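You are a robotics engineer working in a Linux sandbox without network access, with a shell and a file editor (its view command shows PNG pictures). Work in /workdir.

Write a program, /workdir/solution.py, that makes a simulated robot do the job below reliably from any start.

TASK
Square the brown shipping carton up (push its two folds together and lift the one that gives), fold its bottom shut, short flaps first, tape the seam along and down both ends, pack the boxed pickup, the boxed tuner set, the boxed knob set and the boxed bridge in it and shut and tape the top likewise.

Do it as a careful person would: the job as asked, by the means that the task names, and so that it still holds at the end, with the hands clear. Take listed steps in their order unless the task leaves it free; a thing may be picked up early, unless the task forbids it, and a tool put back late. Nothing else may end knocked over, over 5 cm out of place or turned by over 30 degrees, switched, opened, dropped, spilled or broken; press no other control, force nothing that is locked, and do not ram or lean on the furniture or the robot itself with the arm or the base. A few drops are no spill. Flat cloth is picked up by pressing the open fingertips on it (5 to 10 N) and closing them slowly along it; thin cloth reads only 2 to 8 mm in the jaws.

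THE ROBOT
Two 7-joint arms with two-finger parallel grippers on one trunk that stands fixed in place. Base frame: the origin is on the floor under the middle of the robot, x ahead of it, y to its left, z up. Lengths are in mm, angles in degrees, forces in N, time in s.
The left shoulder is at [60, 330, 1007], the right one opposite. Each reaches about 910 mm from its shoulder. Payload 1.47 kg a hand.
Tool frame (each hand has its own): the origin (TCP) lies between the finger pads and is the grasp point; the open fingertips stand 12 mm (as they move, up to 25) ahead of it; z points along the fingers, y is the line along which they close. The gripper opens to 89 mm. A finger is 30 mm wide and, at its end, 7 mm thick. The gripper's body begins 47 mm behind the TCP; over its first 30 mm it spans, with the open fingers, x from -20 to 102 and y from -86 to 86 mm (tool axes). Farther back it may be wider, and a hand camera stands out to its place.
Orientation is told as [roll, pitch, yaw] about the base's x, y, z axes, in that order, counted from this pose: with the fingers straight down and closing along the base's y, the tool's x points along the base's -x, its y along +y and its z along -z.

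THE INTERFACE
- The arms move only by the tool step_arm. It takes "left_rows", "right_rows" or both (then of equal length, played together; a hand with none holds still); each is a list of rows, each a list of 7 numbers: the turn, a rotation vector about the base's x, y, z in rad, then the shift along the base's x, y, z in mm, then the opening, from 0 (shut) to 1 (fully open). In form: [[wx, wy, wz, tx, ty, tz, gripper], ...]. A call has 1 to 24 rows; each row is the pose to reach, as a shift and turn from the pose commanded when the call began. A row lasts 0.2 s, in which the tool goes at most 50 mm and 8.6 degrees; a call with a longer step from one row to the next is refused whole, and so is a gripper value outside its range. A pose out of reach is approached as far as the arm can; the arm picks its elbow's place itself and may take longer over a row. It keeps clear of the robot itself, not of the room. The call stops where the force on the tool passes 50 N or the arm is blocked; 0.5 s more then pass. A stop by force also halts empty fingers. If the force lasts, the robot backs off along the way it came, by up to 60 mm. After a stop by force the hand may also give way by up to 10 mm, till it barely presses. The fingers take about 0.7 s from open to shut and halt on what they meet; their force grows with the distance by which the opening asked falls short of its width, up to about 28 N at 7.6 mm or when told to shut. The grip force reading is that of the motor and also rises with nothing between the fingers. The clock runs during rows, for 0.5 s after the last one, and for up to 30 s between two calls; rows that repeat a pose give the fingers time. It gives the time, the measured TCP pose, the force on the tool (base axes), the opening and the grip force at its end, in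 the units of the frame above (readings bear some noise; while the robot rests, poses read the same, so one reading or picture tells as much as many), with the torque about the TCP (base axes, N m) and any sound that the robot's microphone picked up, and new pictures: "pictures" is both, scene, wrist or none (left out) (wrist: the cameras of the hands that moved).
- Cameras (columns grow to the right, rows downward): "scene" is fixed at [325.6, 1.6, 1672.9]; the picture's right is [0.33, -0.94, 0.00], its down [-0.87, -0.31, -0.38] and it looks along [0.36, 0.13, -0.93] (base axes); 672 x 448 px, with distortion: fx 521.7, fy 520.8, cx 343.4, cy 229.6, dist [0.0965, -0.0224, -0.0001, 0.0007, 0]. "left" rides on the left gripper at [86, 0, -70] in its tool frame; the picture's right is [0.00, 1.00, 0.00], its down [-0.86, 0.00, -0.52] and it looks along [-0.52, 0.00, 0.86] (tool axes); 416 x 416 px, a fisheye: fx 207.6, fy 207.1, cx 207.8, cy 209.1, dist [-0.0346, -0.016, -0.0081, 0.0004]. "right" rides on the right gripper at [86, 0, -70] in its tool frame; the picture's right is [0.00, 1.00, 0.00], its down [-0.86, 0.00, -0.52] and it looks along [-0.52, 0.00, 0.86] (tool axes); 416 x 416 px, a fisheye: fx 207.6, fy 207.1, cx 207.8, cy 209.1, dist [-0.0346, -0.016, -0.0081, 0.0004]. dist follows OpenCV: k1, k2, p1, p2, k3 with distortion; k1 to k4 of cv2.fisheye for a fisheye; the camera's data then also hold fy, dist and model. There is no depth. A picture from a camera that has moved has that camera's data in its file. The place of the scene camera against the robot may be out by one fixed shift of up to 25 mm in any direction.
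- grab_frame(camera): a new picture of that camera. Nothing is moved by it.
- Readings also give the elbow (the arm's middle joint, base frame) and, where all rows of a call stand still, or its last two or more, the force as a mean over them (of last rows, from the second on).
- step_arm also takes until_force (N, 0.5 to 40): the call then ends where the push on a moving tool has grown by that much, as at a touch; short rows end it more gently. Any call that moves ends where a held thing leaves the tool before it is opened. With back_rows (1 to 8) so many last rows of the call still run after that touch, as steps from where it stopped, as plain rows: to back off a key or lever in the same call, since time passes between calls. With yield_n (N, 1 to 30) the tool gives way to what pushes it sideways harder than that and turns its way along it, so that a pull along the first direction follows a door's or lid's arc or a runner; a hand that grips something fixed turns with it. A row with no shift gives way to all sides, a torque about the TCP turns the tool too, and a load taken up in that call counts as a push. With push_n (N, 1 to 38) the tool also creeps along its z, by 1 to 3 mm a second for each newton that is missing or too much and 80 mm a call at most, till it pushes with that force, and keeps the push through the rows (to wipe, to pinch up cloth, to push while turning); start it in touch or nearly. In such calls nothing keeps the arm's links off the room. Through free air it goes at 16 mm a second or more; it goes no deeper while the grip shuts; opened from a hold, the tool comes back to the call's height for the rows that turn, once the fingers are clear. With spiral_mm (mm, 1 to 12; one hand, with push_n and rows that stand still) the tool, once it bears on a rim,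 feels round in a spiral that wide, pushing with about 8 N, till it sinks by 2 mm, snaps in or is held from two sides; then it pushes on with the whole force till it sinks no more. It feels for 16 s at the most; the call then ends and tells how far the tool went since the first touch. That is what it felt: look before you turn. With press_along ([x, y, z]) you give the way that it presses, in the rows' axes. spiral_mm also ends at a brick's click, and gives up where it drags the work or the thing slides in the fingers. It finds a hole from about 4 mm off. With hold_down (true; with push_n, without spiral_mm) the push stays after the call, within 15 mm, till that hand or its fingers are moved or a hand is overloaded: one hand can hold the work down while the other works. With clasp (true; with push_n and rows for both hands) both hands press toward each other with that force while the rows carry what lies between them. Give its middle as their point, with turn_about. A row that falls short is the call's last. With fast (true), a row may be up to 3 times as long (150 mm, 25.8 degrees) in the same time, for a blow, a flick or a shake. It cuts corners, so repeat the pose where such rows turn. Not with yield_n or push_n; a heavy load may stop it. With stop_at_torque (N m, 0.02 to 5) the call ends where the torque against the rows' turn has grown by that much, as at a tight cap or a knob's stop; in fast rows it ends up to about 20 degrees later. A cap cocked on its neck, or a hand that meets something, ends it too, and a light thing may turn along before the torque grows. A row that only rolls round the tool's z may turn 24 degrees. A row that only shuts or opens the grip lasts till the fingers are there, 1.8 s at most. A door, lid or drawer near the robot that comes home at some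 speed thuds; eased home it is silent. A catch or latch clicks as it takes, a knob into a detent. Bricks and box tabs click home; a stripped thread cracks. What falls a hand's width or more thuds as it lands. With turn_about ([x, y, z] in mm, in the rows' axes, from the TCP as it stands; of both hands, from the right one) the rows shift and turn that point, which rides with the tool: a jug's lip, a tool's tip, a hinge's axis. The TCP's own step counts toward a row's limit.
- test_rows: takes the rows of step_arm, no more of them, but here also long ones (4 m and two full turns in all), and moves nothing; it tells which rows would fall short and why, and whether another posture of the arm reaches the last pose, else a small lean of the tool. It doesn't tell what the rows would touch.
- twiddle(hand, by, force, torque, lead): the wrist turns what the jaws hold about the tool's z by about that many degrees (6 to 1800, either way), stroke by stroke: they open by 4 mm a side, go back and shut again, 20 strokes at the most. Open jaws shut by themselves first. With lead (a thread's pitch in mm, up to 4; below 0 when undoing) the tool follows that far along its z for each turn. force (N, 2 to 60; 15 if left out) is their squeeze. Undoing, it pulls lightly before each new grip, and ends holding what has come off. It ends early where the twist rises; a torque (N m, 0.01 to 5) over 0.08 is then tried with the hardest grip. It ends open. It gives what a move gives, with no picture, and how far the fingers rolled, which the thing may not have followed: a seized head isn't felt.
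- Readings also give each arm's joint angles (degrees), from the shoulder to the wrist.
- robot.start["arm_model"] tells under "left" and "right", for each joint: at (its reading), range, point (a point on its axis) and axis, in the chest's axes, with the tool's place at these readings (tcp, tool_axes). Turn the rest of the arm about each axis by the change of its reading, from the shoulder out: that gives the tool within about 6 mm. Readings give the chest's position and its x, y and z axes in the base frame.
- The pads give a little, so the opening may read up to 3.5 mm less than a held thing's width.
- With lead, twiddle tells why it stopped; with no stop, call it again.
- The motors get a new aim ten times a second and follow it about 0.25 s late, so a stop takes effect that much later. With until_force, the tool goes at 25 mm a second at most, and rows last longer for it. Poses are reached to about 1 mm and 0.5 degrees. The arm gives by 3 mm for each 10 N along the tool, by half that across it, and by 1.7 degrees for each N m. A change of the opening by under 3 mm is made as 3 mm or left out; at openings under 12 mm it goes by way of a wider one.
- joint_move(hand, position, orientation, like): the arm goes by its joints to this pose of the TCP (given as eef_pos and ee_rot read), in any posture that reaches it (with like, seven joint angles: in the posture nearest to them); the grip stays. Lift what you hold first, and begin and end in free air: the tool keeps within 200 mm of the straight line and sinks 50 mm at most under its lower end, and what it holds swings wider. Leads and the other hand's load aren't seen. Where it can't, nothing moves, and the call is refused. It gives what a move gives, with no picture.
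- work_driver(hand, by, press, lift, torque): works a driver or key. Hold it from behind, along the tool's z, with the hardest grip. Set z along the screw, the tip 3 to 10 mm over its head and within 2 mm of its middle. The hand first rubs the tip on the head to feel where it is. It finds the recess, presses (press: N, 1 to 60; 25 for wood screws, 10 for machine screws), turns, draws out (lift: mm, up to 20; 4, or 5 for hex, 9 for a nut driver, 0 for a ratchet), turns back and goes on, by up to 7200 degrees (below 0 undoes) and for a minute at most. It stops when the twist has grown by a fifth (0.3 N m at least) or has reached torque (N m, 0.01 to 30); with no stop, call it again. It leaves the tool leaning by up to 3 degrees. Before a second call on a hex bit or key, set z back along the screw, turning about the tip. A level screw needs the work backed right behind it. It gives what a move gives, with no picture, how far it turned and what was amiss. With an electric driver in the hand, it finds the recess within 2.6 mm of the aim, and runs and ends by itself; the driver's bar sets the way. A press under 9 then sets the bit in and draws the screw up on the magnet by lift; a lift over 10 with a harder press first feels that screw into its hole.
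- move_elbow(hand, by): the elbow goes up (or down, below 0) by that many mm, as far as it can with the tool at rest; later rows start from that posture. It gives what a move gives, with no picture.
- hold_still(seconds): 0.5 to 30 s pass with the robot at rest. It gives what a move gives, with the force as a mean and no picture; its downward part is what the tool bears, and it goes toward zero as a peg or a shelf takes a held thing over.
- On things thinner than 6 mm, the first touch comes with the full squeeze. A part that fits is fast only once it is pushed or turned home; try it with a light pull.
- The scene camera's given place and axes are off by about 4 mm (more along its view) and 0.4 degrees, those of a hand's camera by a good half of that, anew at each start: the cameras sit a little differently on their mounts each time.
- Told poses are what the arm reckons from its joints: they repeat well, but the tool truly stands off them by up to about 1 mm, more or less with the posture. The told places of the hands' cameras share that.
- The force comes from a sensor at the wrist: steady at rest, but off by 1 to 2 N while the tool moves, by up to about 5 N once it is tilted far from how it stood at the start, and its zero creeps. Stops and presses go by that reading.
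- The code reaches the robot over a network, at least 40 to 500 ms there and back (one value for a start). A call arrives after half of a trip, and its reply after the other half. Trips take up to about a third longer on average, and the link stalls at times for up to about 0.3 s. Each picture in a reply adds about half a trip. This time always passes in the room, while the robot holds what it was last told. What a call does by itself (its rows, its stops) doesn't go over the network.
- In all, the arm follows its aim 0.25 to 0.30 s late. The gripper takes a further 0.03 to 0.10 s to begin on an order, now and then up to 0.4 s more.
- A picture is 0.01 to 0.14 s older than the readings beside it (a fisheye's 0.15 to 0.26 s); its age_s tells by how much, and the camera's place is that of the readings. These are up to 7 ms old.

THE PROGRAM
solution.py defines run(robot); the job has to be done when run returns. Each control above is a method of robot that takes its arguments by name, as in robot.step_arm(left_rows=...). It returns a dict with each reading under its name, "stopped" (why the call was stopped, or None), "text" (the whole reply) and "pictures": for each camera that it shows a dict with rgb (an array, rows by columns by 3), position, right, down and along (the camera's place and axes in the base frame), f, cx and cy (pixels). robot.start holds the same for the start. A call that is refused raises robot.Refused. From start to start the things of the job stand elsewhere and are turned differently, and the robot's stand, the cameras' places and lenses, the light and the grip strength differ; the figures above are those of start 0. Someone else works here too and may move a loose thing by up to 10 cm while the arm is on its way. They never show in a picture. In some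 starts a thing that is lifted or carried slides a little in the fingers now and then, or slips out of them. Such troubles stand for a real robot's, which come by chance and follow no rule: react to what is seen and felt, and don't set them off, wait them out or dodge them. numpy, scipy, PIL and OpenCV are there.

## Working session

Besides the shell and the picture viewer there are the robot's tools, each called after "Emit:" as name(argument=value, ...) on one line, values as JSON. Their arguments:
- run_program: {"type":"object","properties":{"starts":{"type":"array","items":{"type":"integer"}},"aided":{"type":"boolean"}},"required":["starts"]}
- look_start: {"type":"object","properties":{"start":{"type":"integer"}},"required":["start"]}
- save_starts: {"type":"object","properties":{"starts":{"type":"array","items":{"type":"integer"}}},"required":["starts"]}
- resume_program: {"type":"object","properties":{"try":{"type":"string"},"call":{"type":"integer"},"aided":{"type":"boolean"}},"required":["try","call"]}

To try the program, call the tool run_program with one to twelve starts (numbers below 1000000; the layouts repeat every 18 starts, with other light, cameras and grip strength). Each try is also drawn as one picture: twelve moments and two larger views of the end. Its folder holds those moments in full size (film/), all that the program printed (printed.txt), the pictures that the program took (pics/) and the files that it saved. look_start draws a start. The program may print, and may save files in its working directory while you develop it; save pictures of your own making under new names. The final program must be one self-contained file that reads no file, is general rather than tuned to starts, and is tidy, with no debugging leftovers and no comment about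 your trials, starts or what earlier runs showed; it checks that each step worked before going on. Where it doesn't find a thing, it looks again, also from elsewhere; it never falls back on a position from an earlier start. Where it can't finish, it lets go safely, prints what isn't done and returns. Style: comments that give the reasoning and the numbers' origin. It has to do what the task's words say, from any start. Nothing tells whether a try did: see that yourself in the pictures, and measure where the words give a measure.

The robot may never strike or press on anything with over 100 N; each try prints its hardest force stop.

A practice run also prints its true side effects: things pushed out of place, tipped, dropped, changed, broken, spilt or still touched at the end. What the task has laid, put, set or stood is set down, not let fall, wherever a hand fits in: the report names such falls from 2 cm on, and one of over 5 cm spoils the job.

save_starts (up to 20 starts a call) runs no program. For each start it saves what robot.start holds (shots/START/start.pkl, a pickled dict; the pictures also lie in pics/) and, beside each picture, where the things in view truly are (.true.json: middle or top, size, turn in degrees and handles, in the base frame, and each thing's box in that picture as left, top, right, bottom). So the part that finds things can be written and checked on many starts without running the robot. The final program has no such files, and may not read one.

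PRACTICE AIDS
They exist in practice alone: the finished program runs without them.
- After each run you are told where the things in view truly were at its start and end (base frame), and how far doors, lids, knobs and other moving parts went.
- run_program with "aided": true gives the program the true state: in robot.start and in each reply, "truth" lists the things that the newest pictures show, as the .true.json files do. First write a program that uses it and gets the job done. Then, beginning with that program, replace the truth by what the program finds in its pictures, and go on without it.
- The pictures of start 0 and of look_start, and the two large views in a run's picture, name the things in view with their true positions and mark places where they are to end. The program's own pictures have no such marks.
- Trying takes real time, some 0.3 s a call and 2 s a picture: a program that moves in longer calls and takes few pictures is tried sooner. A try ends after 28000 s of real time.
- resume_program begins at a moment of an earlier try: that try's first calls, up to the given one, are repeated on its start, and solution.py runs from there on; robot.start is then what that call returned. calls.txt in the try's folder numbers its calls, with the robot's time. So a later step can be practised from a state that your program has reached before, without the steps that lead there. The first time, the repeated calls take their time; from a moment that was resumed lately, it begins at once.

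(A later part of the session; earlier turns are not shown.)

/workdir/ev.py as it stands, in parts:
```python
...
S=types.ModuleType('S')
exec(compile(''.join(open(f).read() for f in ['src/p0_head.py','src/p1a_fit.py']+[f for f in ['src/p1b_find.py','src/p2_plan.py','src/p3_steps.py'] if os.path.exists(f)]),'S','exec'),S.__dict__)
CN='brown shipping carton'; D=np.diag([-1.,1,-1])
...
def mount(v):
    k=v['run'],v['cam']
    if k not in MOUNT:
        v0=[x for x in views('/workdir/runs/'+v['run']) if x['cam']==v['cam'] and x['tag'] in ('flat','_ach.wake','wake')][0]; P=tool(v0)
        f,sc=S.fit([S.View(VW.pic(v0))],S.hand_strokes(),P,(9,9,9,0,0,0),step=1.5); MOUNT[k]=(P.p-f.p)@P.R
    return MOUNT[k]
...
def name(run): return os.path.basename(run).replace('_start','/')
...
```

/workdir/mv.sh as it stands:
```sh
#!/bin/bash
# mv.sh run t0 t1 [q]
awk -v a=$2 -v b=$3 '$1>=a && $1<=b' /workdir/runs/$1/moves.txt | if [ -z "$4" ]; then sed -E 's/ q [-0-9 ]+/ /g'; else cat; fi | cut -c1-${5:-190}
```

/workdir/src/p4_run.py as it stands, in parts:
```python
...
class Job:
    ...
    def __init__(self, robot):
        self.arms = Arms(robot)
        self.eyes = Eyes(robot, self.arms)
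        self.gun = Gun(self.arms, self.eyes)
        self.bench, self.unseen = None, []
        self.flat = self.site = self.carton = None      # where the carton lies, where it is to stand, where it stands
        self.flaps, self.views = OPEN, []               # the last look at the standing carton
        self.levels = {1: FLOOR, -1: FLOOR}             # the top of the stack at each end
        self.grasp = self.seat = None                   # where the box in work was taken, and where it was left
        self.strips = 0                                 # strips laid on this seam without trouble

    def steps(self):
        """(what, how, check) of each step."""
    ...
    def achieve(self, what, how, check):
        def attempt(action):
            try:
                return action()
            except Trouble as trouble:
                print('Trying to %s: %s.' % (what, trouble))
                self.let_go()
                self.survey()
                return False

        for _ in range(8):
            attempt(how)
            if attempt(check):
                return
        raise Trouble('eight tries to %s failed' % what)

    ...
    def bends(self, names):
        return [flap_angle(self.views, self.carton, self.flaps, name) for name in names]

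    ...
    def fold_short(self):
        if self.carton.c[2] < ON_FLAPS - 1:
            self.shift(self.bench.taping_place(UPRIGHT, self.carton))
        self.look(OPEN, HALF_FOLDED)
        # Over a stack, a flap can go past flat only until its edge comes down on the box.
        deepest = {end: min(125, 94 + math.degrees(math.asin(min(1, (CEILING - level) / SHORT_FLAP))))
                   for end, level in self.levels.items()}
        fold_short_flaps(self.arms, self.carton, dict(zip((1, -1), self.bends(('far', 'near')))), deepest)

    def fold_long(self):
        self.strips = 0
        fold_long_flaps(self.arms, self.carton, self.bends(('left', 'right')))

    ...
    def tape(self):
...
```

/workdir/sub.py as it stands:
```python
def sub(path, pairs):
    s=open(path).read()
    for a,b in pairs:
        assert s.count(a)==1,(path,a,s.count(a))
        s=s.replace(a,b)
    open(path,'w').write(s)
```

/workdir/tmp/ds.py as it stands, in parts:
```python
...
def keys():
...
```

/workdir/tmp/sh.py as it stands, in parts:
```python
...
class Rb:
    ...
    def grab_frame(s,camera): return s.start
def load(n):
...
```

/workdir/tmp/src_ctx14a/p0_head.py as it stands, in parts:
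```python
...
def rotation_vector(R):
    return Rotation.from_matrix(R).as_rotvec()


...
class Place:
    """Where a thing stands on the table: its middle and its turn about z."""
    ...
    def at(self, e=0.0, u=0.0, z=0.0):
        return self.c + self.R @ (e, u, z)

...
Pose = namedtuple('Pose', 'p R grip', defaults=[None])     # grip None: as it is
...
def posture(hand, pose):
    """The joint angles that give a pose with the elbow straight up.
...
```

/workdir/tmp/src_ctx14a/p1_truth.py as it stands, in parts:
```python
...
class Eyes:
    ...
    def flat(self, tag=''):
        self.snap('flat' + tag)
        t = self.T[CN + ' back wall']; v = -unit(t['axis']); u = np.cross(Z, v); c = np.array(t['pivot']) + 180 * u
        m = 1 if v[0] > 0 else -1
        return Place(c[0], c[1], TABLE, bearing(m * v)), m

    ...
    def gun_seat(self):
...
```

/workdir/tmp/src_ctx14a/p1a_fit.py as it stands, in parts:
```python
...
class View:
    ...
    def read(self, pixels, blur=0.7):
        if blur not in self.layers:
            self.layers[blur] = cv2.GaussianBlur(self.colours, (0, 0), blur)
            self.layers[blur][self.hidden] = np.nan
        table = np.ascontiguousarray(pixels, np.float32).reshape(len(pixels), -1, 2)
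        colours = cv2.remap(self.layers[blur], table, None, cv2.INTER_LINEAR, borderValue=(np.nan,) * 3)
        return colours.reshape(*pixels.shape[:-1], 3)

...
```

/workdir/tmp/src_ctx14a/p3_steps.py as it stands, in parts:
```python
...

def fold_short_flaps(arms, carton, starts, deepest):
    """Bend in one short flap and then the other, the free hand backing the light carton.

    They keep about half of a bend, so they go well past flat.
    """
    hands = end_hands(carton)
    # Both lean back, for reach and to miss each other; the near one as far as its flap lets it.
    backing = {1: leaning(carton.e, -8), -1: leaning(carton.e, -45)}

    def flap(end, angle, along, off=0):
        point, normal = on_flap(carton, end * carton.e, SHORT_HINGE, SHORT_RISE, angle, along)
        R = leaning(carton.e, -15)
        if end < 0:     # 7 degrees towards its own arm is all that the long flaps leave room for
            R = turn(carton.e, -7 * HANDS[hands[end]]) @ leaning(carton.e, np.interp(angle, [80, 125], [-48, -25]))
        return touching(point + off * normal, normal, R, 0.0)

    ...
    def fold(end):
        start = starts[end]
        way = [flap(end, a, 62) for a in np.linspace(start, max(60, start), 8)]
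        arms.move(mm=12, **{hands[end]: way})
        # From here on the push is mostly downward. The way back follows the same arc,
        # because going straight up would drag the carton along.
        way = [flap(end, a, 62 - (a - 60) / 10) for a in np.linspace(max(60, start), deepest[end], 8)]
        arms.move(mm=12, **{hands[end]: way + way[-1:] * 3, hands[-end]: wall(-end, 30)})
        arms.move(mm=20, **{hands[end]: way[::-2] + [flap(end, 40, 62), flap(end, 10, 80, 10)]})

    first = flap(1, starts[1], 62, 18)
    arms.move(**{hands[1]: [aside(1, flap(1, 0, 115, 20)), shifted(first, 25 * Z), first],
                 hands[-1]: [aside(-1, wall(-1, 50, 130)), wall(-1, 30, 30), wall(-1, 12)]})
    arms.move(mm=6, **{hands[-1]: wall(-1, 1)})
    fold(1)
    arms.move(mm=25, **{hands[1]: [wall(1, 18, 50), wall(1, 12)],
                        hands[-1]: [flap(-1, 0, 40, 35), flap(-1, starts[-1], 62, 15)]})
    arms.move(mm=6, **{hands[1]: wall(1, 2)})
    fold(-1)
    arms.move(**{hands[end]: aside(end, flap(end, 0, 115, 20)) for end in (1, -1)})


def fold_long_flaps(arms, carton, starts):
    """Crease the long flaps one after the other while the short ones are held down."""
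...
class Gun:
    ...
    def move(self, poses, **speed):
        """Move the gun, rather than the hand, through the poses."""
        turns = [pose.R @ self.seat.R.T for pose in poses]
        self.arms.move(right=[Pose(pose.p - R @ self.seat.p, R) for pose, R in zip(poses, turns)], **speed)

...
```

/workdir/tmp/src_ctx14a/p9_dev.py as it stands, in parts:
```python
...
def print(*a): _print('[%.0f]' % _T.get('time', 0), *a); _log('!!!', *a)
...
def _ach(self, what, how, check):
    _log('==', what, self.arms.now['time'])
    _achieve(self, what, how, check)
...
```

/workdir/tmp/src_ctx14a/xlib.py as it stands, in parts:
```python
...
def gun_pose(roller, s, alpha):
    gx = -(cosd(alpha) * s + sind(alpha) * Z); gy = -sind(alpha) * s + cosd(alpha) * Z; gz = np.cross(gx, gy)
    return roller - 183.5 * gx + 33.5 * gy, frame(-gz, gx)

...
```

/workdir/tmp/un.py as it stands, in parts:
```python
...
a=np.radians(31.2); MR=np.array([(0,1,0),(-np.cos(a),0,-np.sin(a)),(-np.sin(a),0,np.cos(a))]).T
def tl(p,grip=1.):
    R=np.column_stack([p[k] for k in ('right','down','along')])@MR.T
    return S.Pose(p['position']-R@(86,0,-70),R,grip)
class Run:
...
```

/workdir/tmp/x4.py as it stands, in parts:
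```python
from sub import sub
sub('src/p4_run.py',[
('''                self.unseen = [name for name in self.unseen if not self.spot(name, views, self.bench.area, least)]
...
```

```bash
cd /workdir && ./py - <<'EOF'
from sub import sub
sub('src/p3_steps.py',[("def fold_short_flaps(arms, carton, starts, deepest):","def fold_short_flaps(arms, carton, deepest):"),
("""    They keep about half of a bend, so they go well past flat.
""","""    They keep about half of a bend, so they go well past flat. The fingers sweep the
    whole arc from upright, which meets a flap from outside however far it is bent.
"""),
("""        start = starts[end]
        way = [flap(end, a, 62) for a in np.linspace(start, max(60, start), 8)]
        arms.move(mm=12, **{hands[end]: way})
""","""        arms.move(mm=12, **{hands[end]: [flap(end, a, 62) for a in np.linspace(0, 60, 8)]})
"""),
("np.linspace(max(60, start), deepest[end], 8)","np.linspace(60, deepest[end], 8)"),
("flap(1, starts[1], 62, 18)","flap(1, 0, 62, 18)"),("flap(-1, starts[-1], 62, 15)","flap(-1, 0, 62, 15)")])
sub('src/p4_run.py',[("fold_short_flaps(self.arms, self.carton, dict(zip((1, -1), self.bends(('far', 'near')))), deepest)","fold_short_flaps(self.arms, self.carton, deepest)"),
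("""        fold_long_flaps(self.arms, self.carton, self.bends(('left', 'right')))""","""        fold_long_flaps(self.arms, self.carton, self.bends(('left', 'right')) if self.retrying else (0, 0))"""),
("""        for _ in range(8):
            attempt(how)""","""        for tries in range(8):
            self.retrying = tries > 0
            attempt(how)"""),
("""        self.strips = 0                                 # strips laid on this seam without trouble
""","""        self.strips = 0                                 # strips laid on this seam without trouble
        self.retrying = False                           # whether the step in work has been tried before
""")])
EOF
cat > tmp/t83.py <<'EOF'
from un import *
for rn in sys.argv[1:]:
    r=Run(rn); print(rn); calls=[l.split() for l in open(r.d+'/calls.txt')]
    grabs=[c for c in calls if c[-1]=='grab_frame']; ids=list(r.F)[-len(grabs):]
    last=S.Pose(2*S.Z,np.eye(3))
    for n,c in zip(ids,grabs):
        if 'right' not in os.path.basename(r.F[n]): continue
        p=cam.load(r.F[n]); P=tl(p,22/89)
        if abs(P.R[2,2])>0.3: 
            last=S.Pose(2*S.Z,np.eye(3)); continue
        class A:
            now={}
            def pose(s,h): return P
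        e=S.Eyes(None,A()); e.picture=lambda h:p; e.mount['right']=r.m['right']
        s=e.gun_seat(last); last=s or last
        print('  call',c[0],c[1],'pic',n,P.p.round(),s and (s.p.round(1),round(float(np.degrees(S.rotation_vector(s.R))[1]),1),(s.p+s.R@S.ROLLER-S.ROLLER).round(1)))
EOF
./py tmp/t83.py 060_start306 061_start330 061_start335
```

```text
060_start306
  call 94 170.5 pic 116 [736.  19. 980.] (array([-0.1, -0.5,  2.2]), 1.1, array([-0.1, -0.5, -1.2]))
  call 96 172.9 pic 118 [ 754.   39. 1042.] (array([-0.1, -0.5,  2.2]), 1.1, array([-0.1, -0.5, -1.2]))
  call 101 184.0 pic 124 [ 533.   66. 1109.] (array([-0.1, -1. ,  1.5]), 0.3, array([-0.2, -1. ,  0.7]))
  call 118 214.1 pic 144 [ 556. -262.  943.] (array([0. , 0.7, 0.2]), 0.3, array([-0. ,  0.7, -0.6]))
  call 313 552.8 pic 356 [742.  10. 980.] (array([ 0. , -0.5,  2. ]), 1.2, array([-0.1, -0.5, -1.7]))
  call 315 555.0 pic 358 [761.  28. 968.] (array([ 0. , -0.5,  2. ]), 1.2, array([-0.1, -0.5, -1.7]))
  call 321 564.8 pic 364 [ 556. -262.  944.] (array([-0.2, -0.5,  1.5]), 0.5, array([-0.2, -0.5, -0.2]))
  call 354 616.9 pic 399 [738.  11. 980.] (array([-0.3, -0.5,  3.1]), 1.7, array([-0.4, -0.5, -2.4]))
  call 356 618.0 pic 401 [756.  28. 969.] (array([-0.4, -0.5,  2.9]), 1.4, array([-0.5, -0.5, -1.6]))
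  call 362 629.9 pic 407 [ 533.   62. 1036.] (array([-0.5, -1. ,  2. ]), 0.6, array([-0.5, -1. ,  0.1]))
  call 376 657.5 pic 422 [ 556. -263.  942.] (array([0.1, 0.5, 1.5]), 1.3, array([ 0. ,  0.5, -2.6]))
061_start330
  call 99 179.0 pic 122 [662. -76. 979.] (array([-1.6, -0.5,  3.4]), 0.7, array([-1.5, -0.5,  1.1]))
  call 101 180.6 pic 124 [ 680.  -60. 1040.] (array([-1.6, -0.5,  3.4]), 0.7, array([-1.6, -0.5,  1.1]))
  call 106 191.6 pic 130 [ 465.   -9. 1108.] (array([-1.9, -1.5,  2.5]), -0.1, array([-1.8, -1.5,  2.8]))
  call 126 227.1 pic 153 [ 465. -414.  941.] (array([ 0.5, -0.3,  1.1]), -1.2, array([ 0.5, -0.2,  5.1]))
  call 338 581.2 pic 382 [666. -82. 980.] (array([-0.3, -0.7,  3.4]), 0.7, array([-0.3, -0.8,  1.1]))
  call 340 582.3 pic 384 [685. -66. 968.] (array([-0.3, -0.7,  3.4]), 0.7, array([-0.3, -0.8,  1.1]))
  call 346 594.0 pic 391 [ 464.  -17. 1035.] (array([-0.2, -1.5,  2.9]), 0.4, array([-0.2, -1.5,  1.7]))
  call 365 625.6 pic 411 [ 463. -414.  943.] (array([-1.5,  0.3,  1.8]), 3.8, array([ -1.9,   0.2, -10.3]))
  call 403 682.7 pic 450 [682. -83. 980.] (array([ 0.4, -0.8,  4.3]), 0.0, array([ 0.5, -0.8,  4.2]))
  call 405 683.9 pic 452 [701. -68. 971.] (array([ 0.7, -0.8,  4.3]), 0.2, array([ 0.7, -0.8,  3.7]))
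  call 411 695.6 pic 459 [ 479.  -21. 1036.] (array([ 0.8, -1.5,  3.8]), -0.0, array([ 0.8, -1.5,  3.8]))
  call 428 726.6 pic 477 [ 462. -414.  941.] (array([1.4, 0.2, 3.6]), 1.0, array([1.4, 0.2, 0.5]))
061_start335
  call 95 187.6 pic 119 [682. -76. 980.] (array([ 0.9, -0.7,  3.3]), 1.2, array([ 0.8, -0.7, -0.4]))
  call 97 189.5 pic 121 [ 702.  -62. 1042.] (array([ 0.9, -0.7,  3.3]), 1.2, array([ 0.8, -0.7, -0.4]))
  call 102 201.3 pic 127 [ 486.   -7. 1110.] (array([ 0.9, -1.5,  1.9]), -0.1, array([ 0.9, -1.5,  2.3]))
  call 119 234.9 pic 147 [ 495. -367.  943.] (array([1.7, 0.3, 1.9]), 1.2, array([ 1.6,  0.2, -1.9]))
  call 337 619.0 pic 383 [682. -90. 979.] (array([ 2.3, -0.5,  4.5]), -1.4, array([ 2.2, -0.5,  9. ]))
  call 339 620.6 pic 385 [702. -76. 970.] (array([ 2.2, -0.8,  5.3]), -0.4, array([ 2.2, -0.8,  6.7]))
  call 344 632.5 pic 390 [ 484.  -23. 1038.] (array([ 2.3, -1.3,  4. ]), -1.7, array([ 2.2, -1.3,  9.4]))
  call 360 664.3 pic 407 [ 494. -371.  943.] (array([ 2.7, -0. ,  4.4]), -0.6, array([ 2.7, -0. ,  6.4]))
```

```bash
cd /workdir && sed -n '296,340p' runs/061_start335/calls.txt | tr '\n' ';'; echo; sed -n '336,372p' runs/061_start330/calls.txt | tr '\n' ';'; ./py - <<'EOF'
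import sys; sys.path.insert(0,'tmp')
from un import *
r=Run('061_start335')
for n,f in r.F.items():
    if 340<n<386: P=tl(cam.load(f)); print(n,os.path.basename(f),P.p.round(),P.R[:,2].round(2),P.R[:,0].round(2))
r=Run('061_start330'); ids=[n for n in r.F if n>=391]; print([os.path.basename(r.F[n]) for n in ids])
sel=[n for n in ids if 411<n<450][:8]+ids[-4:]
W=Image.new('RGB',(416*4,416*3))
for i,n in enumerate(sel): W.paste(Image.open(r.F[n]),(416*(i%4),416*(i//4)))
W.save('tmp/a.png'); print(sel)
EOF
```

```text
296 541.1 s step_arm;297 543.7 s step_arm;298 545.6 s step_arm;299 546.7 s step_arm;300 549.2 s step_arm;301 552.6 s step_arm;302 555.1 s step_arm;303 557.6 s step_arm;304 562.2 s step_arm;305 563.9 s joint_move;306 564.1 s grab_frame;307 564.4 s grab_frame;308 568.7 s step_arm;309 570.6 s step_arm;310 574.1 s step_arm;311 575.9 s step_arm;312 577.9 s step_arm;313 581.4 s step_arm;314 583.1 s step_arm;315 585.5 s step_arm;316 586.8 s step_arm;317 587.0 s grab_frame;318 587.3 s grab_frame;319 589.7 s step_arm;320 589.9 s grab_frame;321 590.1 s grab_frame;322 593.7 s step_arm;323 596.0 s step_arm;324 596.2 s grab_frame;325 596.5 s grab_frame;326 600.5 s step_arm;327 601.4 s step_arm;328 601.6 s grab_frame;329 603.3 s step_arm;330 603.4 s grab_frame;331 604.8 s step_arm;332 607.5 s step_arm;333 608.8 s step_arm;334 614.3 s step_arm;335 615.7 s step_arm;336 618.8 s step_arm;337 619.0 s grab_frame;338 620.4 s step_arm;339 620.6 s grab_frame;340 622.8 s step_arm;
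336 577.6 s step_arm;337 581.1 s step_arm;338 581.2 s grab_frame;339 582.2 s step_arm;340 582.3 s grab_frame;341 584.2 s step_arm;342 584.9 s step_arm;343 586.7 s step_arm;344 592.0 s step_arm;345 594.0 s step_arm;346 594.0 s grab_frame;347 597.0 s step_arm;348 601.6 s step_arm;349 603.3 s step_arm;350 604.6 s step_arm;351 605.4 s step_arm;352 606.1 s step_arm;353 606.9 s step_arm;354 610.6 s step_arm;355 611.5 s step_arm;356 614.0 s step_arm;357 614.8 s step_arm;358 615.7 s step_arm;359 616.5 s step_arm;360 617.2 s step_arm;361 618.0 s step_arm;362 619.1 s step_arm;363 623.3 s step_arm;364 625.6 s step_arm;365 625.6 s grab_frame;366 631.9 s step_arm;367 633.1 s step_arm;368 634.2 s step_arm;369 635.4 s step_arm;370 636.1 s step_arm;371 637.1 s step_arm;372 640.4 s step_arm;350 350_left.png [ 527.   77. 1008.] [-0.1  -0.41 -0.91] [ 0.21  0.88 -0.42]
351 351_right.png [ 478. -119. 1006.] [ 0.1   0.41 -0.91] [-0.21 -0.88 -0.42]
362 362_left.png [ 527.   74. 1008.] [-0.1  -0.41 -0.91] [ 0.22  0.88 -0.42]
363 363_right.png [ 477. -120. 1008.] [ 0.1   0.41 -0.91] [-0.22 -0.88 -0.42]
365 365_left.png [ 526.   74. 1007.] [-0.1  -0.41 -0.91] [ 0.22  0.88 -0.42]
366 366_right.png [ 478. -121. 1008.] [ 0.1   0.41 -0.91] [-0.22 -0.88 -0.42]
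369 369_left.png [447. -14. 865.] [ 0.3  -0.64 -0.71] [-0.29  0.64 -0.71]
370 370_right.png [ 478. -121. 1008.] [ 0.1   0.41 -0.91] [-0.22 -0.88 -0.42]
373 373_right.png [ 540. -360.  919.] [ 0.  0. -1.] [ 0.99 -0.13  0.  ]
375 375_right.png [ 510. -356.  836.] [ 0.  0. -1.] [ 0.99 -0.13  0.  ]
383 383_right.png [682. -90. 979.] [0.23 0.97 0.  ] [-0.08  0.02 -1.  ]
385 385_right.png [702. -76. 970.] [ 0.24  0.97 -0.02] [-0.21  0.03 -0.98]
['391_right.png', '411_right.png', '420_left.png', '421_right.png', '424_left.png', '425_right.png', '428_right.png', '429_left.png', '432_left.png', '433_right.png', '437_left.png', '438_right.png', '441_right.png', '443_right.png', '450_right.png', '452_right.png', '459_right.png', '477_right.png', '482_right.png', '485_left.png', '486_right.png', '488_right.png', '489_left.png']
[420, 421, 424, 425, 428, 429, 432, 433, 485, 486, 488, 489]
```

View /workdir/tmp/a.png

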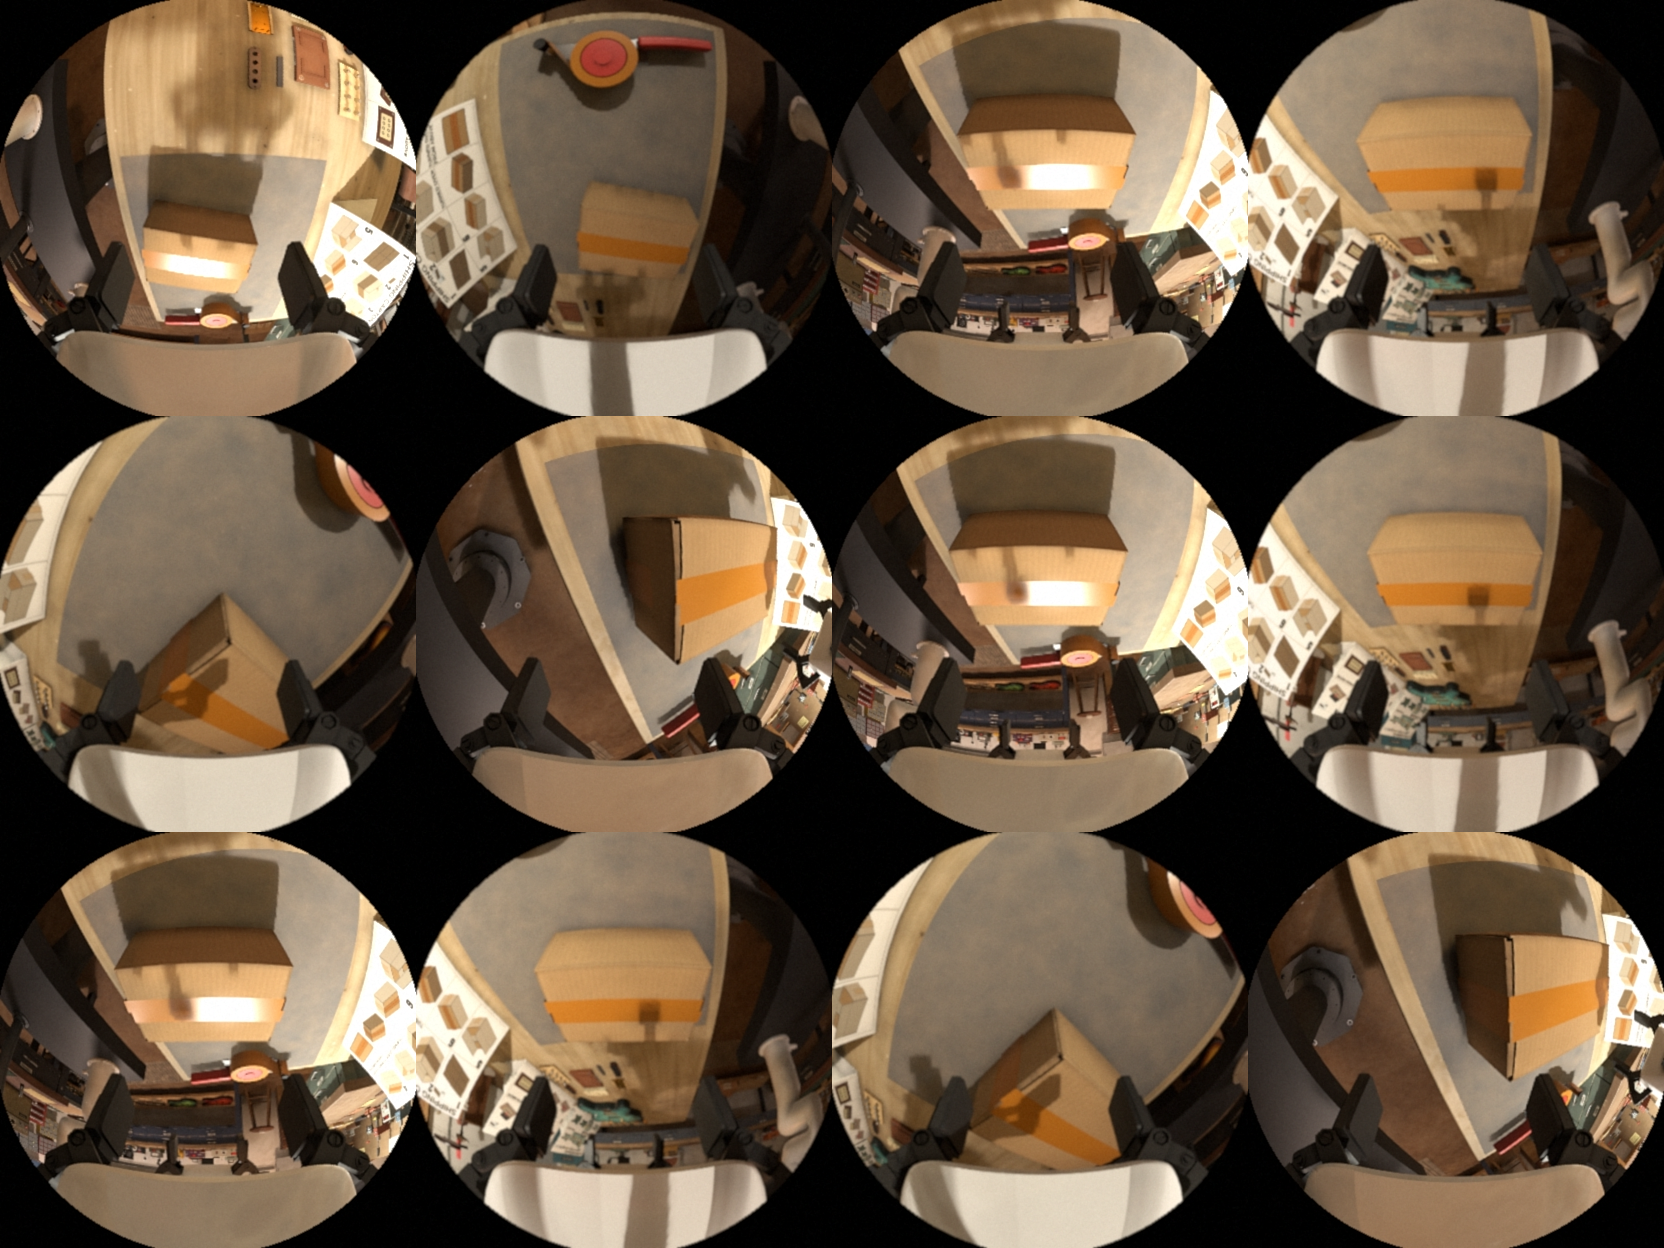

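```bash
cd /workdir && ./py - <<'EOF'
import numpy as np
from PIL import Image
W=Image.new('RGB',(1200,600))
for i,n in enumerate(('429_left','489_left')):
    a=np.array(Image.open('runs/061_start330/pics/%s.png'%n).crop((170,70,350,270)),float)/255
    W.paste(Image.fromarray(np.uint8(np.clip(a*3,0,1)**.8*255)).resize((540,600),Image.BICUBIC),(600*i,0))
W.save('tmp/a.png')
EOF
grep -n "tape the top" runs/062_start330/dev.txt; ./mv.sh 062_start330 590 660 q
```

```text
99:== tape the top 570.8
590.4 grasp:1462 |r 478 -397 771 F 0.3 0.2 -0.3 w22/24 q 0 13 -9 139 4 29 -18  
595.8 take:1477 |r 473 -424 890 F 0.1 1.1 -5.0 w22/25 q -37 42 -2 95 47 114 -38  
597.1 take:1477 |r 465 -410 943 F 0.2 1.0 -4.8 w22/25 q -37 38 -3 99 53 121 -19  
601.2 tape:1544 |r 662 -76 982 F 0.4 0.9 -4.9 w22/25 q -7 34 12 102 96 75 48  
603.2 tape:1548 |r 680 -60 970 F 0.3 0.7 -4.8 w22/25 q -6 39 13 96 96 74 55  
605.1 tape:1552 |r 659 -58 972 F 4.8 0.1 -4.6 w22/25 q -6 35 13 102 98 74 52 rip 
606.9 tape:1554 |r 652 -56 1015 F 4.6 0.0 -5.2 w22/25 q -6 30 14 103 97 74 54 rip 
612.4 tape:1557 |r 514 -27 1039 F 0.6 0.5 4.0 w22/25 q -6 5 17 132 106 75 16 rip, rip 
614.4 tape:1557 |r 462 -17 1036 F 0.9 0.4 2.5 w22/25 q -4 -3 18 142 110 76 11 rip 
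616.0 tape:1565 |l 426 11 900 F -0.3 1.0 0.4 w88/0 q 38 -4 4 143 99 14 67  stopped in row 3 (left hand): the held thing left the tool; the commanded p
616.7 tape:1565 |r 462 -17 1036 F 0.2 1.1 3.5 w22/25 q -4 -3 18 142 110 76 11  
619.2 tape:1565 |l 557 111 922 F -0.4 0.8 0.5 w53/0 q 22 16 -10 108 38 62 71  
623.8 tape:1566 |r 277 19 1002 F 1.0 0.6 2.3 w22/25 q 12 -32 28 172 137 73 -13 rip, rip, rip, rip 
625.5 tape:1567 |l 533 -9 884 F -0.6 0.8 0.3 w53/0 q 30 22 -3 107 40 50 79  
626.8 tape:1569 |l 534 -9 871 F -3.4 2.2 8.4 w54/2 q 30 23 -3 107 41 49 78  
627.6 tape:1570 |l 534 -9 871 F -4.8 3.1 11.9 w55/4 q 30 23 -3 107 41 49 78  
628.3 feel:1536 |r 277 19 1002 F 0.6 0.9 0.4 w22/25 q 12 -32 28 172 137 73 -13  
631.9 tape:1574 |r 230 28 976 F 0.1 0.8 -4.8 w22/24 q 33 -31 18 176 147 67 -30 rip 
632.8 tape:1578 |r 235 28 977 F -5.4 1.9 -3.2 w22/25 q 32 -30 18 176 144 68 -28 rip 
635.1 tape:1580 |r 236 27 933 F -3.5 1.6 -4.8 w22/25 q 28 -14 18 175 144 78 -40 rip, rip 
636.6 tape:1584 |r 269 20 959 F -4.2 1.9 -4.8 w22/25 q 26 -18 13 172 136 75 -20 snap 
637.8 lift_off:1494 |r 254 24 960 F 0.4 0.9 -5.0 w22/25 q 28 -21 15 174 141 73 -22  
641.1 lift_off:1500 |r 384 -161 953 F 0.2 1.0 -4.8 w22/25 q 8 -1 -24 157 86 93 -21  
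642.1 tape:1590 |l 541 30 930 F -0.7 0.6 -0.3 w53/0 q 27 17 -5 106 38 57 80  stopped in row 3 (left hand): the held thing left the tool; the commanded p
642.9 tape:1590 |l 543 43 953 F -1.1 0.8 0.2 w53/0 q 26 15 -6 105 36 61 80  
645.2 put_back:1483 |r 464 -415 943 F 0.2 1.0 -4.8 w22/25 q -18 44 -29 95 61 133 -25  
650.7 put_back:1485 |r 478 -404 777 F -0.2 0.7 -3.9 w22/25 q 31 19 -43 134 33 40 -44  
651.7 put_back:1485 |r 478 -399 772 F 0.0 0.7 -3.5 w22/25 q 38 19 -46 137 25 32 -34  
652.8 release:1471 |r 478 -399 771 F 0.3 0.9 -0.6 w49/0 q 38 19 -46 137 26 32 -34  
654.0 release:1472 |r 478 -398 891 F 0.3 0.9 -0.7 w49/0 q 48 -5 -56 133 -5 50 -12  
656.1 rise:1776 |l 543 42 959 F -0.5 0.7 0.5 w53/0 q 26 15 -6 104 36 61 81 |r 478 -399 958 F 0.4 0.8 -0.2 w49/0 q 48 -13 -54 126 -12 63 -6  
659.8 travel:1782 |l 500 80 1008 F -0.8 0.5 0.3 w88/0 q 26 2 -7 111 28 66 87 |r 461 -115 1008 F 0.2 0.6 -0.7 w89/0 q 45 -15 -24 130 19 51 112  
```

View /workdir/tmp/a.png

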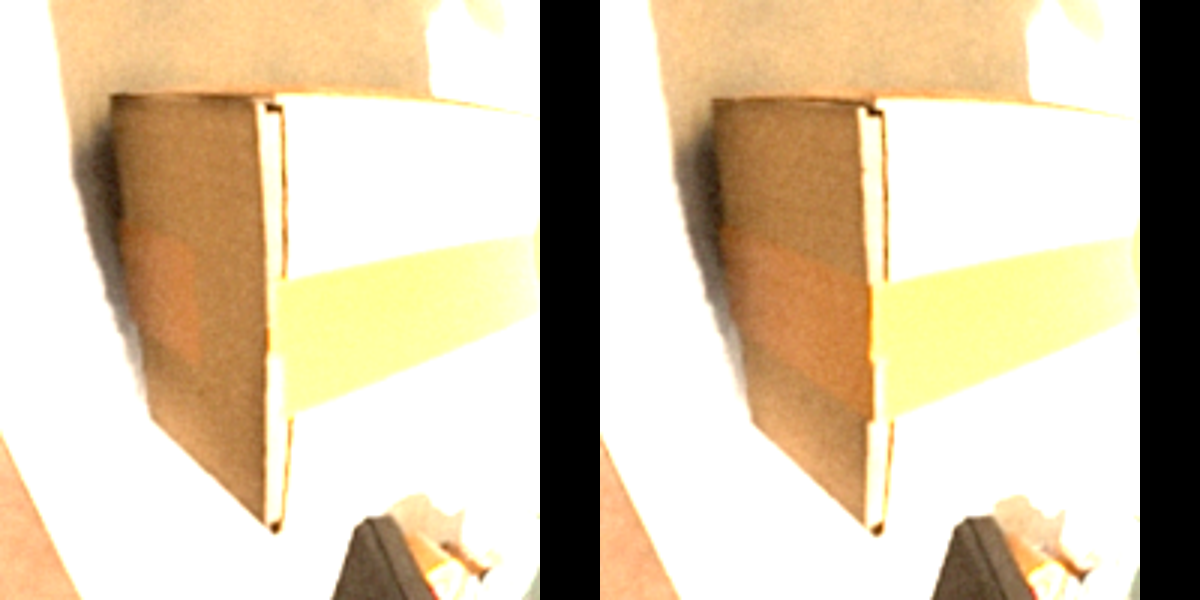

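```bash
cd /workdir && ./py - <<'EOF'
import pickle,glob,re,numpy as np
import sys; sys.path.insert(0,'tmp')
from ev import *
s=pickle.load(open(glob.glob('shots/*/start.pkl')[0],'rb'))
m=s['arm_model']['right']; print([j['range'] for j in (m['joints'] if 'joints' in m else m) if isinstance(j,dict)] if True else '')
def poses(place):
    rollers=((-S.HALF_LONG-12,S.LID+12,35),(-S.HALF_LONG-15,S.LID-5,35),(-S.HALF_LONG-12,S.LID-50,35),(-S.HALF_LONG-32,S.LID-50,50),(-S.HALF_LONG-32,S.LID+32,50))
    return [S.gun_pose(place.at(e,0,up),place.e,p) for e,up,p in rollers]
for run in sorted(glob.glob('runs/05[3-9]_*')+glob.glob('runs/062*')):
    if not os.path.exists(run+'/moves.txt'): continue
    D=open(run+'/dev.txt').read()
    pl=re.findall(r'(\d+) _ach.tape.see carton  \(\((-?\d+), (-?\d+)\) turned (-?\d+).*? z(\d+)',D)
    M=[l for l in open(run+'/moves.txt') if re.search(r' (tape|lift_off|feel):\d+ \|r',l)]
    o=name(run)
    for t,x,y,yaw,z in pl:
        q=np.array([list(map(int,re.search(r' q ([-\d ]+?)(?: [a-z]|  |$)',l)[1].split()[:7])) for l in M if int(t)<float(l.split()[0])<int(t)+90])
        if not len(q): continue
        P=S.Place(int(x),int(y),S.ON_FLAPS if int(z)>830 else S.UPRIGHT,int(yaw))
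        o+=' | %s %s j4 %d model %.0f j5 %d j2 %d'%(z,P,q[:,3].max(),max(S.posture('right',p)[3] for p in poses(P)),q[:,4].max(),q[:,1].min())
    print(o)
EOF
```

```text
[]
053/22 | 866 (502, 49) turned -7 j4 165 model 163 j5 143 j2 -37 | 792 (507, 40) turned -6 j4 168 model 166 j5 143 j2 -22
053/24 | 866 (480, -11) turned -13 j4 174 model 171 j5 153 j2 -50 | 792 (484, -20) turned -13 j4 176 model 174 j5 153 j2 -32
053/26 | 866 (501, 46) turned -6 j4 167 model 165 j5 145 j2 -45 | 792 (502, 69) turned -5 j4 164 model 162 j5 148 j2 -21
053/34 | 866 (552, -40) turned -9 j4 171 model 168 j5 128 j2 -50 | 792 (550, -56) turned -7 j4 172 model 171 j5 118 j2 -26
053/41 | 866 (529, -32) turned -13 j4 169 model 169 j5 136 j2 -52 | 792 (531, -43) turned -12 j4 108 model 172 j5 81 j2 35 | 792 (529, -39) turned -14 j4 173 model 171 j5 144 j2 -28
053/49 | 866 (451, 79) turned -4 j4 166 model 165 j5 151 j2 -41 | 792 (452, 66) turned -6 j4 169 model 167 j5 162 j2 -30
053/6 | 866 (481, -10) turned -13 j4 172 model 171 j5 155 j2 -50 | 792 (483, -20) turned -15 j4 174 model 173 j5 163 j2 -34
053/8 | 866 (498, 52) turned -5 j4 167 model 164 j5 147 j2 -48 | 792 (504, 71) turned -6 j4 162 model 161 j5 145 j2 -13
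054/100 | 866 (480, 64) turned -3 j4 167 model 165 j5 141 j2 -38 | 792 (482, 53) turned -6 j4 168 model 166 j5 145 j2 -19
054/101 | 866 (503, -8) turned -15 j4 170 model 167 j5 153 j2 -50 | 792 (507, -20) turned -12 j4 174 model 172 j5 148 j2 -29
054/102 | 866 (491, -9) turned -13 j4 172 model 170 j5 150 j2 -51 | 792 (500, -22) turned -12 j4 174 model 173 j5 149 j2 -32
054/105 | 866 (501, 36) turned -5 j4 168 model 167 j5 139 j2 -40 | 792 (506, 32) turned -7 j4 168 model 167 j5 142 j2 -21
054/107 | 866 (548, 35) turned -5 j4 162 model 161 j5 129 j2 -31 | 792 (554, 31) turned -7 j4 162 model 160 j5 134 j2 -17
054/108 | 866 (548, 62) turned -5 j4 159 model 157 j5 136 j2 -35 | 792 (555, 58) turned -5 j4 158 model 157 j5 137 j2 -12
054/109 | 866 (500, 49) turned -6 j4 166 model 164 j5 141 j2 -37 | 792 (503, 40) turned -7 j4 168 model 166 j5 146 j2 -22
054/110 | 866 (529, -71) turned -2 j4 174 model 173 j5 98 j2 -44 | 792 (535, -80) turned -1 j4 173 model 172 j5 97 j2 -25
055/107 | 866 (551, 33) turned -6 j4 163 model 160 j5 137 j2 -43 | 792 (556, 41) turned -7 j4 160 model 159 j5 135 j2 -13
055/115 | 866 (500, 48) turned -5 j4 167 model 165 j5 144 j2 -46 | 792 (504, 43) turned -6 j4 168 model 166 j5 144 j2 -25
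055/116 | 866 (500, 51) turned -6 j4 165 model 164 j5 140 j2 -36
055/120 | 866 (493, -16) turned -11 j4 174 model 172 j5 144 j2 -51 | 792 (493, -20) turned -13 j4 175 model 173 j5 153 j2 -32
055/124 | 866 (549, -40) turned -6 j4 170 model 169 j5 122 j2 -47 | 792 (555, 42) turned -7 j4 160 model 159 j5 136 j2 -12
055/126 | 866 (550, 67) turned -5 j4 157 model 156 j5 136 j2 -31 | 792 (551, 57) turned -7 j4 159 model 157 j5 141 j2 -12
055/131 | 866 (550, -46) turned -8 j4 171 model 169 j5 123 j2 -48 | 792 (551, -55) turned -8 j4 172 model 171 j5 122 j2 -26
055/132 | 866 (484, -5) turned -14 j4 171 model 169 j5 156 j2 -47 | 792 (487, -9) turned -13 j4 174 model 172 j5 158 j2 -32
059/115 | 866 (499, 46) turned -4 j4 168 model 166 j5 144 j2 -50 | 792 (503, 44) turned -6 j4 167 model 166 j5 143 j2 -21
059/116 | 866 (500, 48) turned -5 j4 166 model 165 j5 140 j2 -39 | 792 (501, 34) turned -6 j4 169 model 167 j5 142 j2 -25
059/127 | 866 (501, 44) turned -5 j4 167 model 165 j5 136 j2 -38 | 792 (507, 42) turned -6 j4 168 model 165 j5 142 j2 -23
059/128 | 866 (530, -63) turned 0 j4 173 model 172 j5 99 j2 -47 | 792 (538, -70) turned 1 j4 169 model 169 j5 92 j2 -20
059/129 | 866 (419, 128) turned 1 j4 162 model 162 j5 150 j2 -28 | 792 (427, 119) turned -1 j4 163 model 163 j5 153 j2 -14
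059/130 | 866 (498, 45) turned -6 j4 167 model 165 j5 143 j2 -43 | 792 (497, 41) turned -4 j4 169 model 167 j5 139 j2 -22
059/137 | 866 (501, -15) turned -15 j4 171 model 169 j5 153 j2 -50 | 792 (508, -20) turned -13 j4 173 model 171 j5 150 j2 -32
059/140 | 866 (454, 107) turned -5 j4 160 model 159 j5 155 j2 -27 | 792 (453, 102) turned -6 j4 161 model 161 j5 161 j2 -16
062/306 | 866 (550, 63) turned -6 j4 158 model 156 j5 141 j2 -36 | 792 (558, 61) turned -7 j4 157 model 156 j5 140 j2 -10
062/330 | 866 (481, -9) turned -12 j4 174 model 172 j5 152 j2 -50 | 792 (481, -18) turned -11 j4 176 model 175 j5 147 j2 -32
062/334 | 866 (480, 57) turned -7 j4 166 model 164 j5 149 j2 -39
062/335 | 866 (503, -10) turned -14 j4 170 model 168 j5 156 j2 -53 | 792 (505, -21) turned -13 j4 173 model 172 j5 152 j2 -33
```

```bash
cd /workdir && ./py - <<'EOF'
import pickle,glob
s=pickle.load(open(glob.glob('shots/*/start.pkl')[0],'rb'))
m=s['arm_model']['right']; print(type(m), list(m.keys()) if isinstance(m,dict) else len(m))
for k,v in m.items():
    print(k, v if not isinstance(v,list) or not isinstance(v[0],dict) else [x.get('range') for x in v])
EOF
cat > solution.py <<'EOF'
def run(robot):
    s = robot.start
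    for k in ('time','left_eef_pos','left_ft_force','left_grip_width','right_eef_pos','right_ee_rot','right_ft_force','right_ft_torque','right_joint angles','stopped'): print(k, s.get(k))
    print(s['text'][:300])
    o = robot.grab_frame(camera='scene'); robot.grab_frame(camera='right'); robot.grab_frame(camera='left')
EOF
sed -n '340,362p' runs/061_start335/calls.txt | tr '\n' ';'; echo; sed -n '313,322p' runs/060_start306/calls.txt | tr '\n' ';'
```

```text
<class 'dict'> ['at', 'range', 'point', 'axis', 'slides', 'tcp', 'tool_axes']
at [22.23, 1.23, 4.88, 107.47, -0.05, 71.31, -152.75]
range [[-175.0, 175.0], [-116.0, 118.0], [-175.0, 175.0], [-3.0, 181.0], [-175.0, 175.0], [-95.0, 178.0], [-175.0, 175.0]]
point [[60.0, -330.0, 0.0], [60.0, -330.0, 0.0], [65.8, -327.6, 292.9], [112.6, -303.7, 291.8], [423.4, -144.4, 255.4], [423.4, -144.4, 255.4], [491.0, -109.7, 158.4]]
axis [[0.0, 0.0, 1.0], [-0.3783, 0.9257, 0.0], [0.0199, 0.0081, 0.9998], [-0.4558, 0.8901, 0.0018], [0.8429, 0.4322, -0.3206], [-0.456, 0.89, 0.001], [-0.0005, 0.0009, -1.0]]
slides [False, False, False, False, False, False, False]
tcp [490.9, -109.6, 8.6]
tool_axes [[-1.0, 0.0021, 0.0005], [0.0021, 1.0, 0.0009], [-0.0005, 0.0009, -1.0]]
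340 622.8 s step_arm;341 624.7 s step_arm;342 630.2 s step_arm;343 632.3 s step_arm;344 632.5 s grab_frame;345 635.7 s step_arm;346 640.4 s step_arm;347 642.3 s step_arm;348 643.8 s step_arm;349 644.9 s step_arm;350 648.7 s step_arm;351 650.0 s step_arm;352 652.3 s step_arm;353 654.1 s step_arm;354 655.4 s step_arm;355 658.7 s step_arm;356 659.9 s step_arm;357 660.8 s step_arm;358 661.8 s step_arm;359 664.1 s step_arm;360 664.3 s grab_frame;361 670.0 s step_arm;362 671.2 s step_arm;
313 552.8 s grab_frame;314 554.9 s step_arm;315 555.0 s grab_frame;316 556.9 s step_arm;317 558.6 s step_arm;318 560.0 s step_arm;319 562.8 s step_arm;320 564.8 s step_arm;321 564.8 s grab_frame;322 571.1 s step_arm;
```

Emit:
resume_program(try="061_start330", call=356, aided=true)

```text
start 330: the program ran to its end; ended at 614 s after 3 calls; force stops 0; side effects: order front top is still touched; order gun is still touched; picture: runs/063_start330/film.png
truly, at the start (base frame, mm): boxed pickup middle [739.0, 90.0, 758.0], turned -115.0 degrees; brown shipping carton inside top [494.0, -46.0, 818.0], turned -94.0 degrees; boxed tuner set middle [725.0, -37.0, 757.0], turned 146.0 degrees; boxed knob set middle [533.0, 135.0, 755.0], turned 20.0 degrees; boxed bridge middle [752.0, -172.0, 754.0], turned 93.0 degrees; brown shipping carton back bottom flap middle [439.0, -192.0, 751.0], turned to 0.0 degrees (shut 90.0, open 0.0); brown shipping carton back wall middle [527.0, -199.0, 751.0], turned to 178.0 degrees (shut 90.0, open 0.0); brown shipping carton front bottom flap middle [450.0, -43.0, 742.0], turned to 0.0 degrees (shut 90.0, open 0.0); brown shipping carton left bottom flap middle [456.0, -13.0, 748.0], turned to 0.0 degrees (shut 90.0,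 open 0.0); brown shipping carton left wall middle [541.0, -19.0, 748.0], turned to 2.0 degrees (shut 90.0, open 0.0); brown shipping carton back top flap middle [616.0, -206.0, 751.0], turned to 0.0 degrees (shut 90.0, open 0.0); red tape gun middle [518.0, -377.0, 769.0], turned 5.0 degrees; brown shipping carton front top flap middle [627.0, -56.0, 742.0], turned to 0.0 degrees (shut 90.0, open 0.0); brown shipping carton left top flap middle [626.0, -26.0, 748.0], turned to 0.0 degrees (shut 90.0, open 0.0); wound copper coil middle [605.0, 350.0, 746.0], turned -90.0 degrees; flat ceramic magnet middle [655.0, 350.0, 743.0], turned -90.0 degrees
truly, at the end (base frame, mm): brown shipping carton middle [512.0, 52.0, 792.0], turned -11.0 degrees; brown shipping carton right top flap middle [566.0, -38.0, 839.0], turned to 89.7 degrees (shut 90.0, open 0.0); brown shipping carton front top flap middle [504.0, 15.0, 843.0], turned to 90.0 degrees (shut 90.0, open 0.0); red tape gun middle [285.0, 21.0, 932.0], turned -17.0 degrees; brown shipping carton back top flap middle [494.0, -62.0, 843.0], turned to 90.0 degrees (shut 90.0, open 0.0); brown shipping carton right wall middle [604.0, -44.0, 792.0], turned to 88.1 degrees (shut 90.0, open 0.0); brown shipping carton left top flap middle [432.0, -9.0, 839.0], turned to 89.7 degrees (shut 90.0, open 0.0); brown shipping carton back wall middle [487.0, -100.0, 792.0], turned to 91.9 degrees (shut 90.0, open 0.0); brown shipping carton left wall middle [394.0, -3.0, 792.0], turned to 88.1 degrees (shut 90.0, open 0.0); wound copper coil middle [605.0, 350.0, 746.0], turned -90.0 degrees; flat ceramic magnet middle [655.0, 350.0, 743.0], turned -90.0 degrees; carton leaflet middle [935.0, -130.0, 873.0], turned -85.0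 degrees; steel pole piece middle [811.0, 302.0, 756.0], turned -90.0 degrees; steel pole piece middle [843.0, 302.0, 756.0], turned -90.0 degrees
truly, parts that move: brown shipping carton back bottom flap turns from 90 (shut) to 0 (open) degrees: 0 at the start, -0.9 to 90.3 on the way, 90 at the end; brown shipping carton back wall turns from 90 (shut) to 0 (open) degrees: 178 at the start, 45 to 178 on the way, 91.9 at the end; brown shipping carton front bottom flap turns from 90 (shut) to 0 (open) degrees: 0 at the start, -0.7 to 90.3 on the way, 90 at the end; brown shipping carton left bottom flap turns from 90 (shut) to 0 (open) degrees: 0 at the start, 0 to 123.2 on the way, 89.7 at the end; brown shipping carton left wall turns from 90 (shut) to 0 (open) degrees: 2 at the start, 2 to 135 on the way, 88.1 at the end; brown shipping carton back top flap turns from 90 (shut) to 0 (open) degrees: 0 at the start, -0.8 to 90 on the way, 90 at the end; brown shipping carton front top flap turns from 90 (shut) to 0 (open) degrees: 0 at the start, -0.5 to 90 on the way, 90 at the end; brown shipping carton left top flap turns from 90 (shut) to 0 (open) degrees: 0 at the start, 0 to 110.3 on the way, 89.7 at the end
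time 614.0
left_eef_pos [544.7, -12.3, 871.4]
left_ft_force [0.5, 0.6, 2.2]
left_grip_width 53.0
right_eef_pos [243.3, 31.2, 942.3]
right_ee_rot [-90.8, -35.0, 168.5]
right_ft_force [0.1, 0.9, -5.0]
right_ft_torque [0.15, 0.25, -0.02]
right_joint angles [22.1, -18.1, 27.4, 174.9, 149.7, 76.2, -37.3]
stopped stopped in row 7 (left hand): the held thing left the tool; the commanded pose is now the measured one
time: 614.0
left_eef_pos: [544.7, -12.3, 871.4]
left_ee_rot: [1.7, -29.9, -103.2]
left_ft_force: [0.5, 0.6, 2.2]
left_ft_torque: [-0.05, -0.03, 0.07]
left_grip_width: 53.0
left_grip_force: 0.1
left_joint angles: [23.4, 24.6, 4.1, 105.5, 38.0, 47.2, 78.6]
left_elbow: [214.0, 259.2, 1252.0]
right_eef_
```

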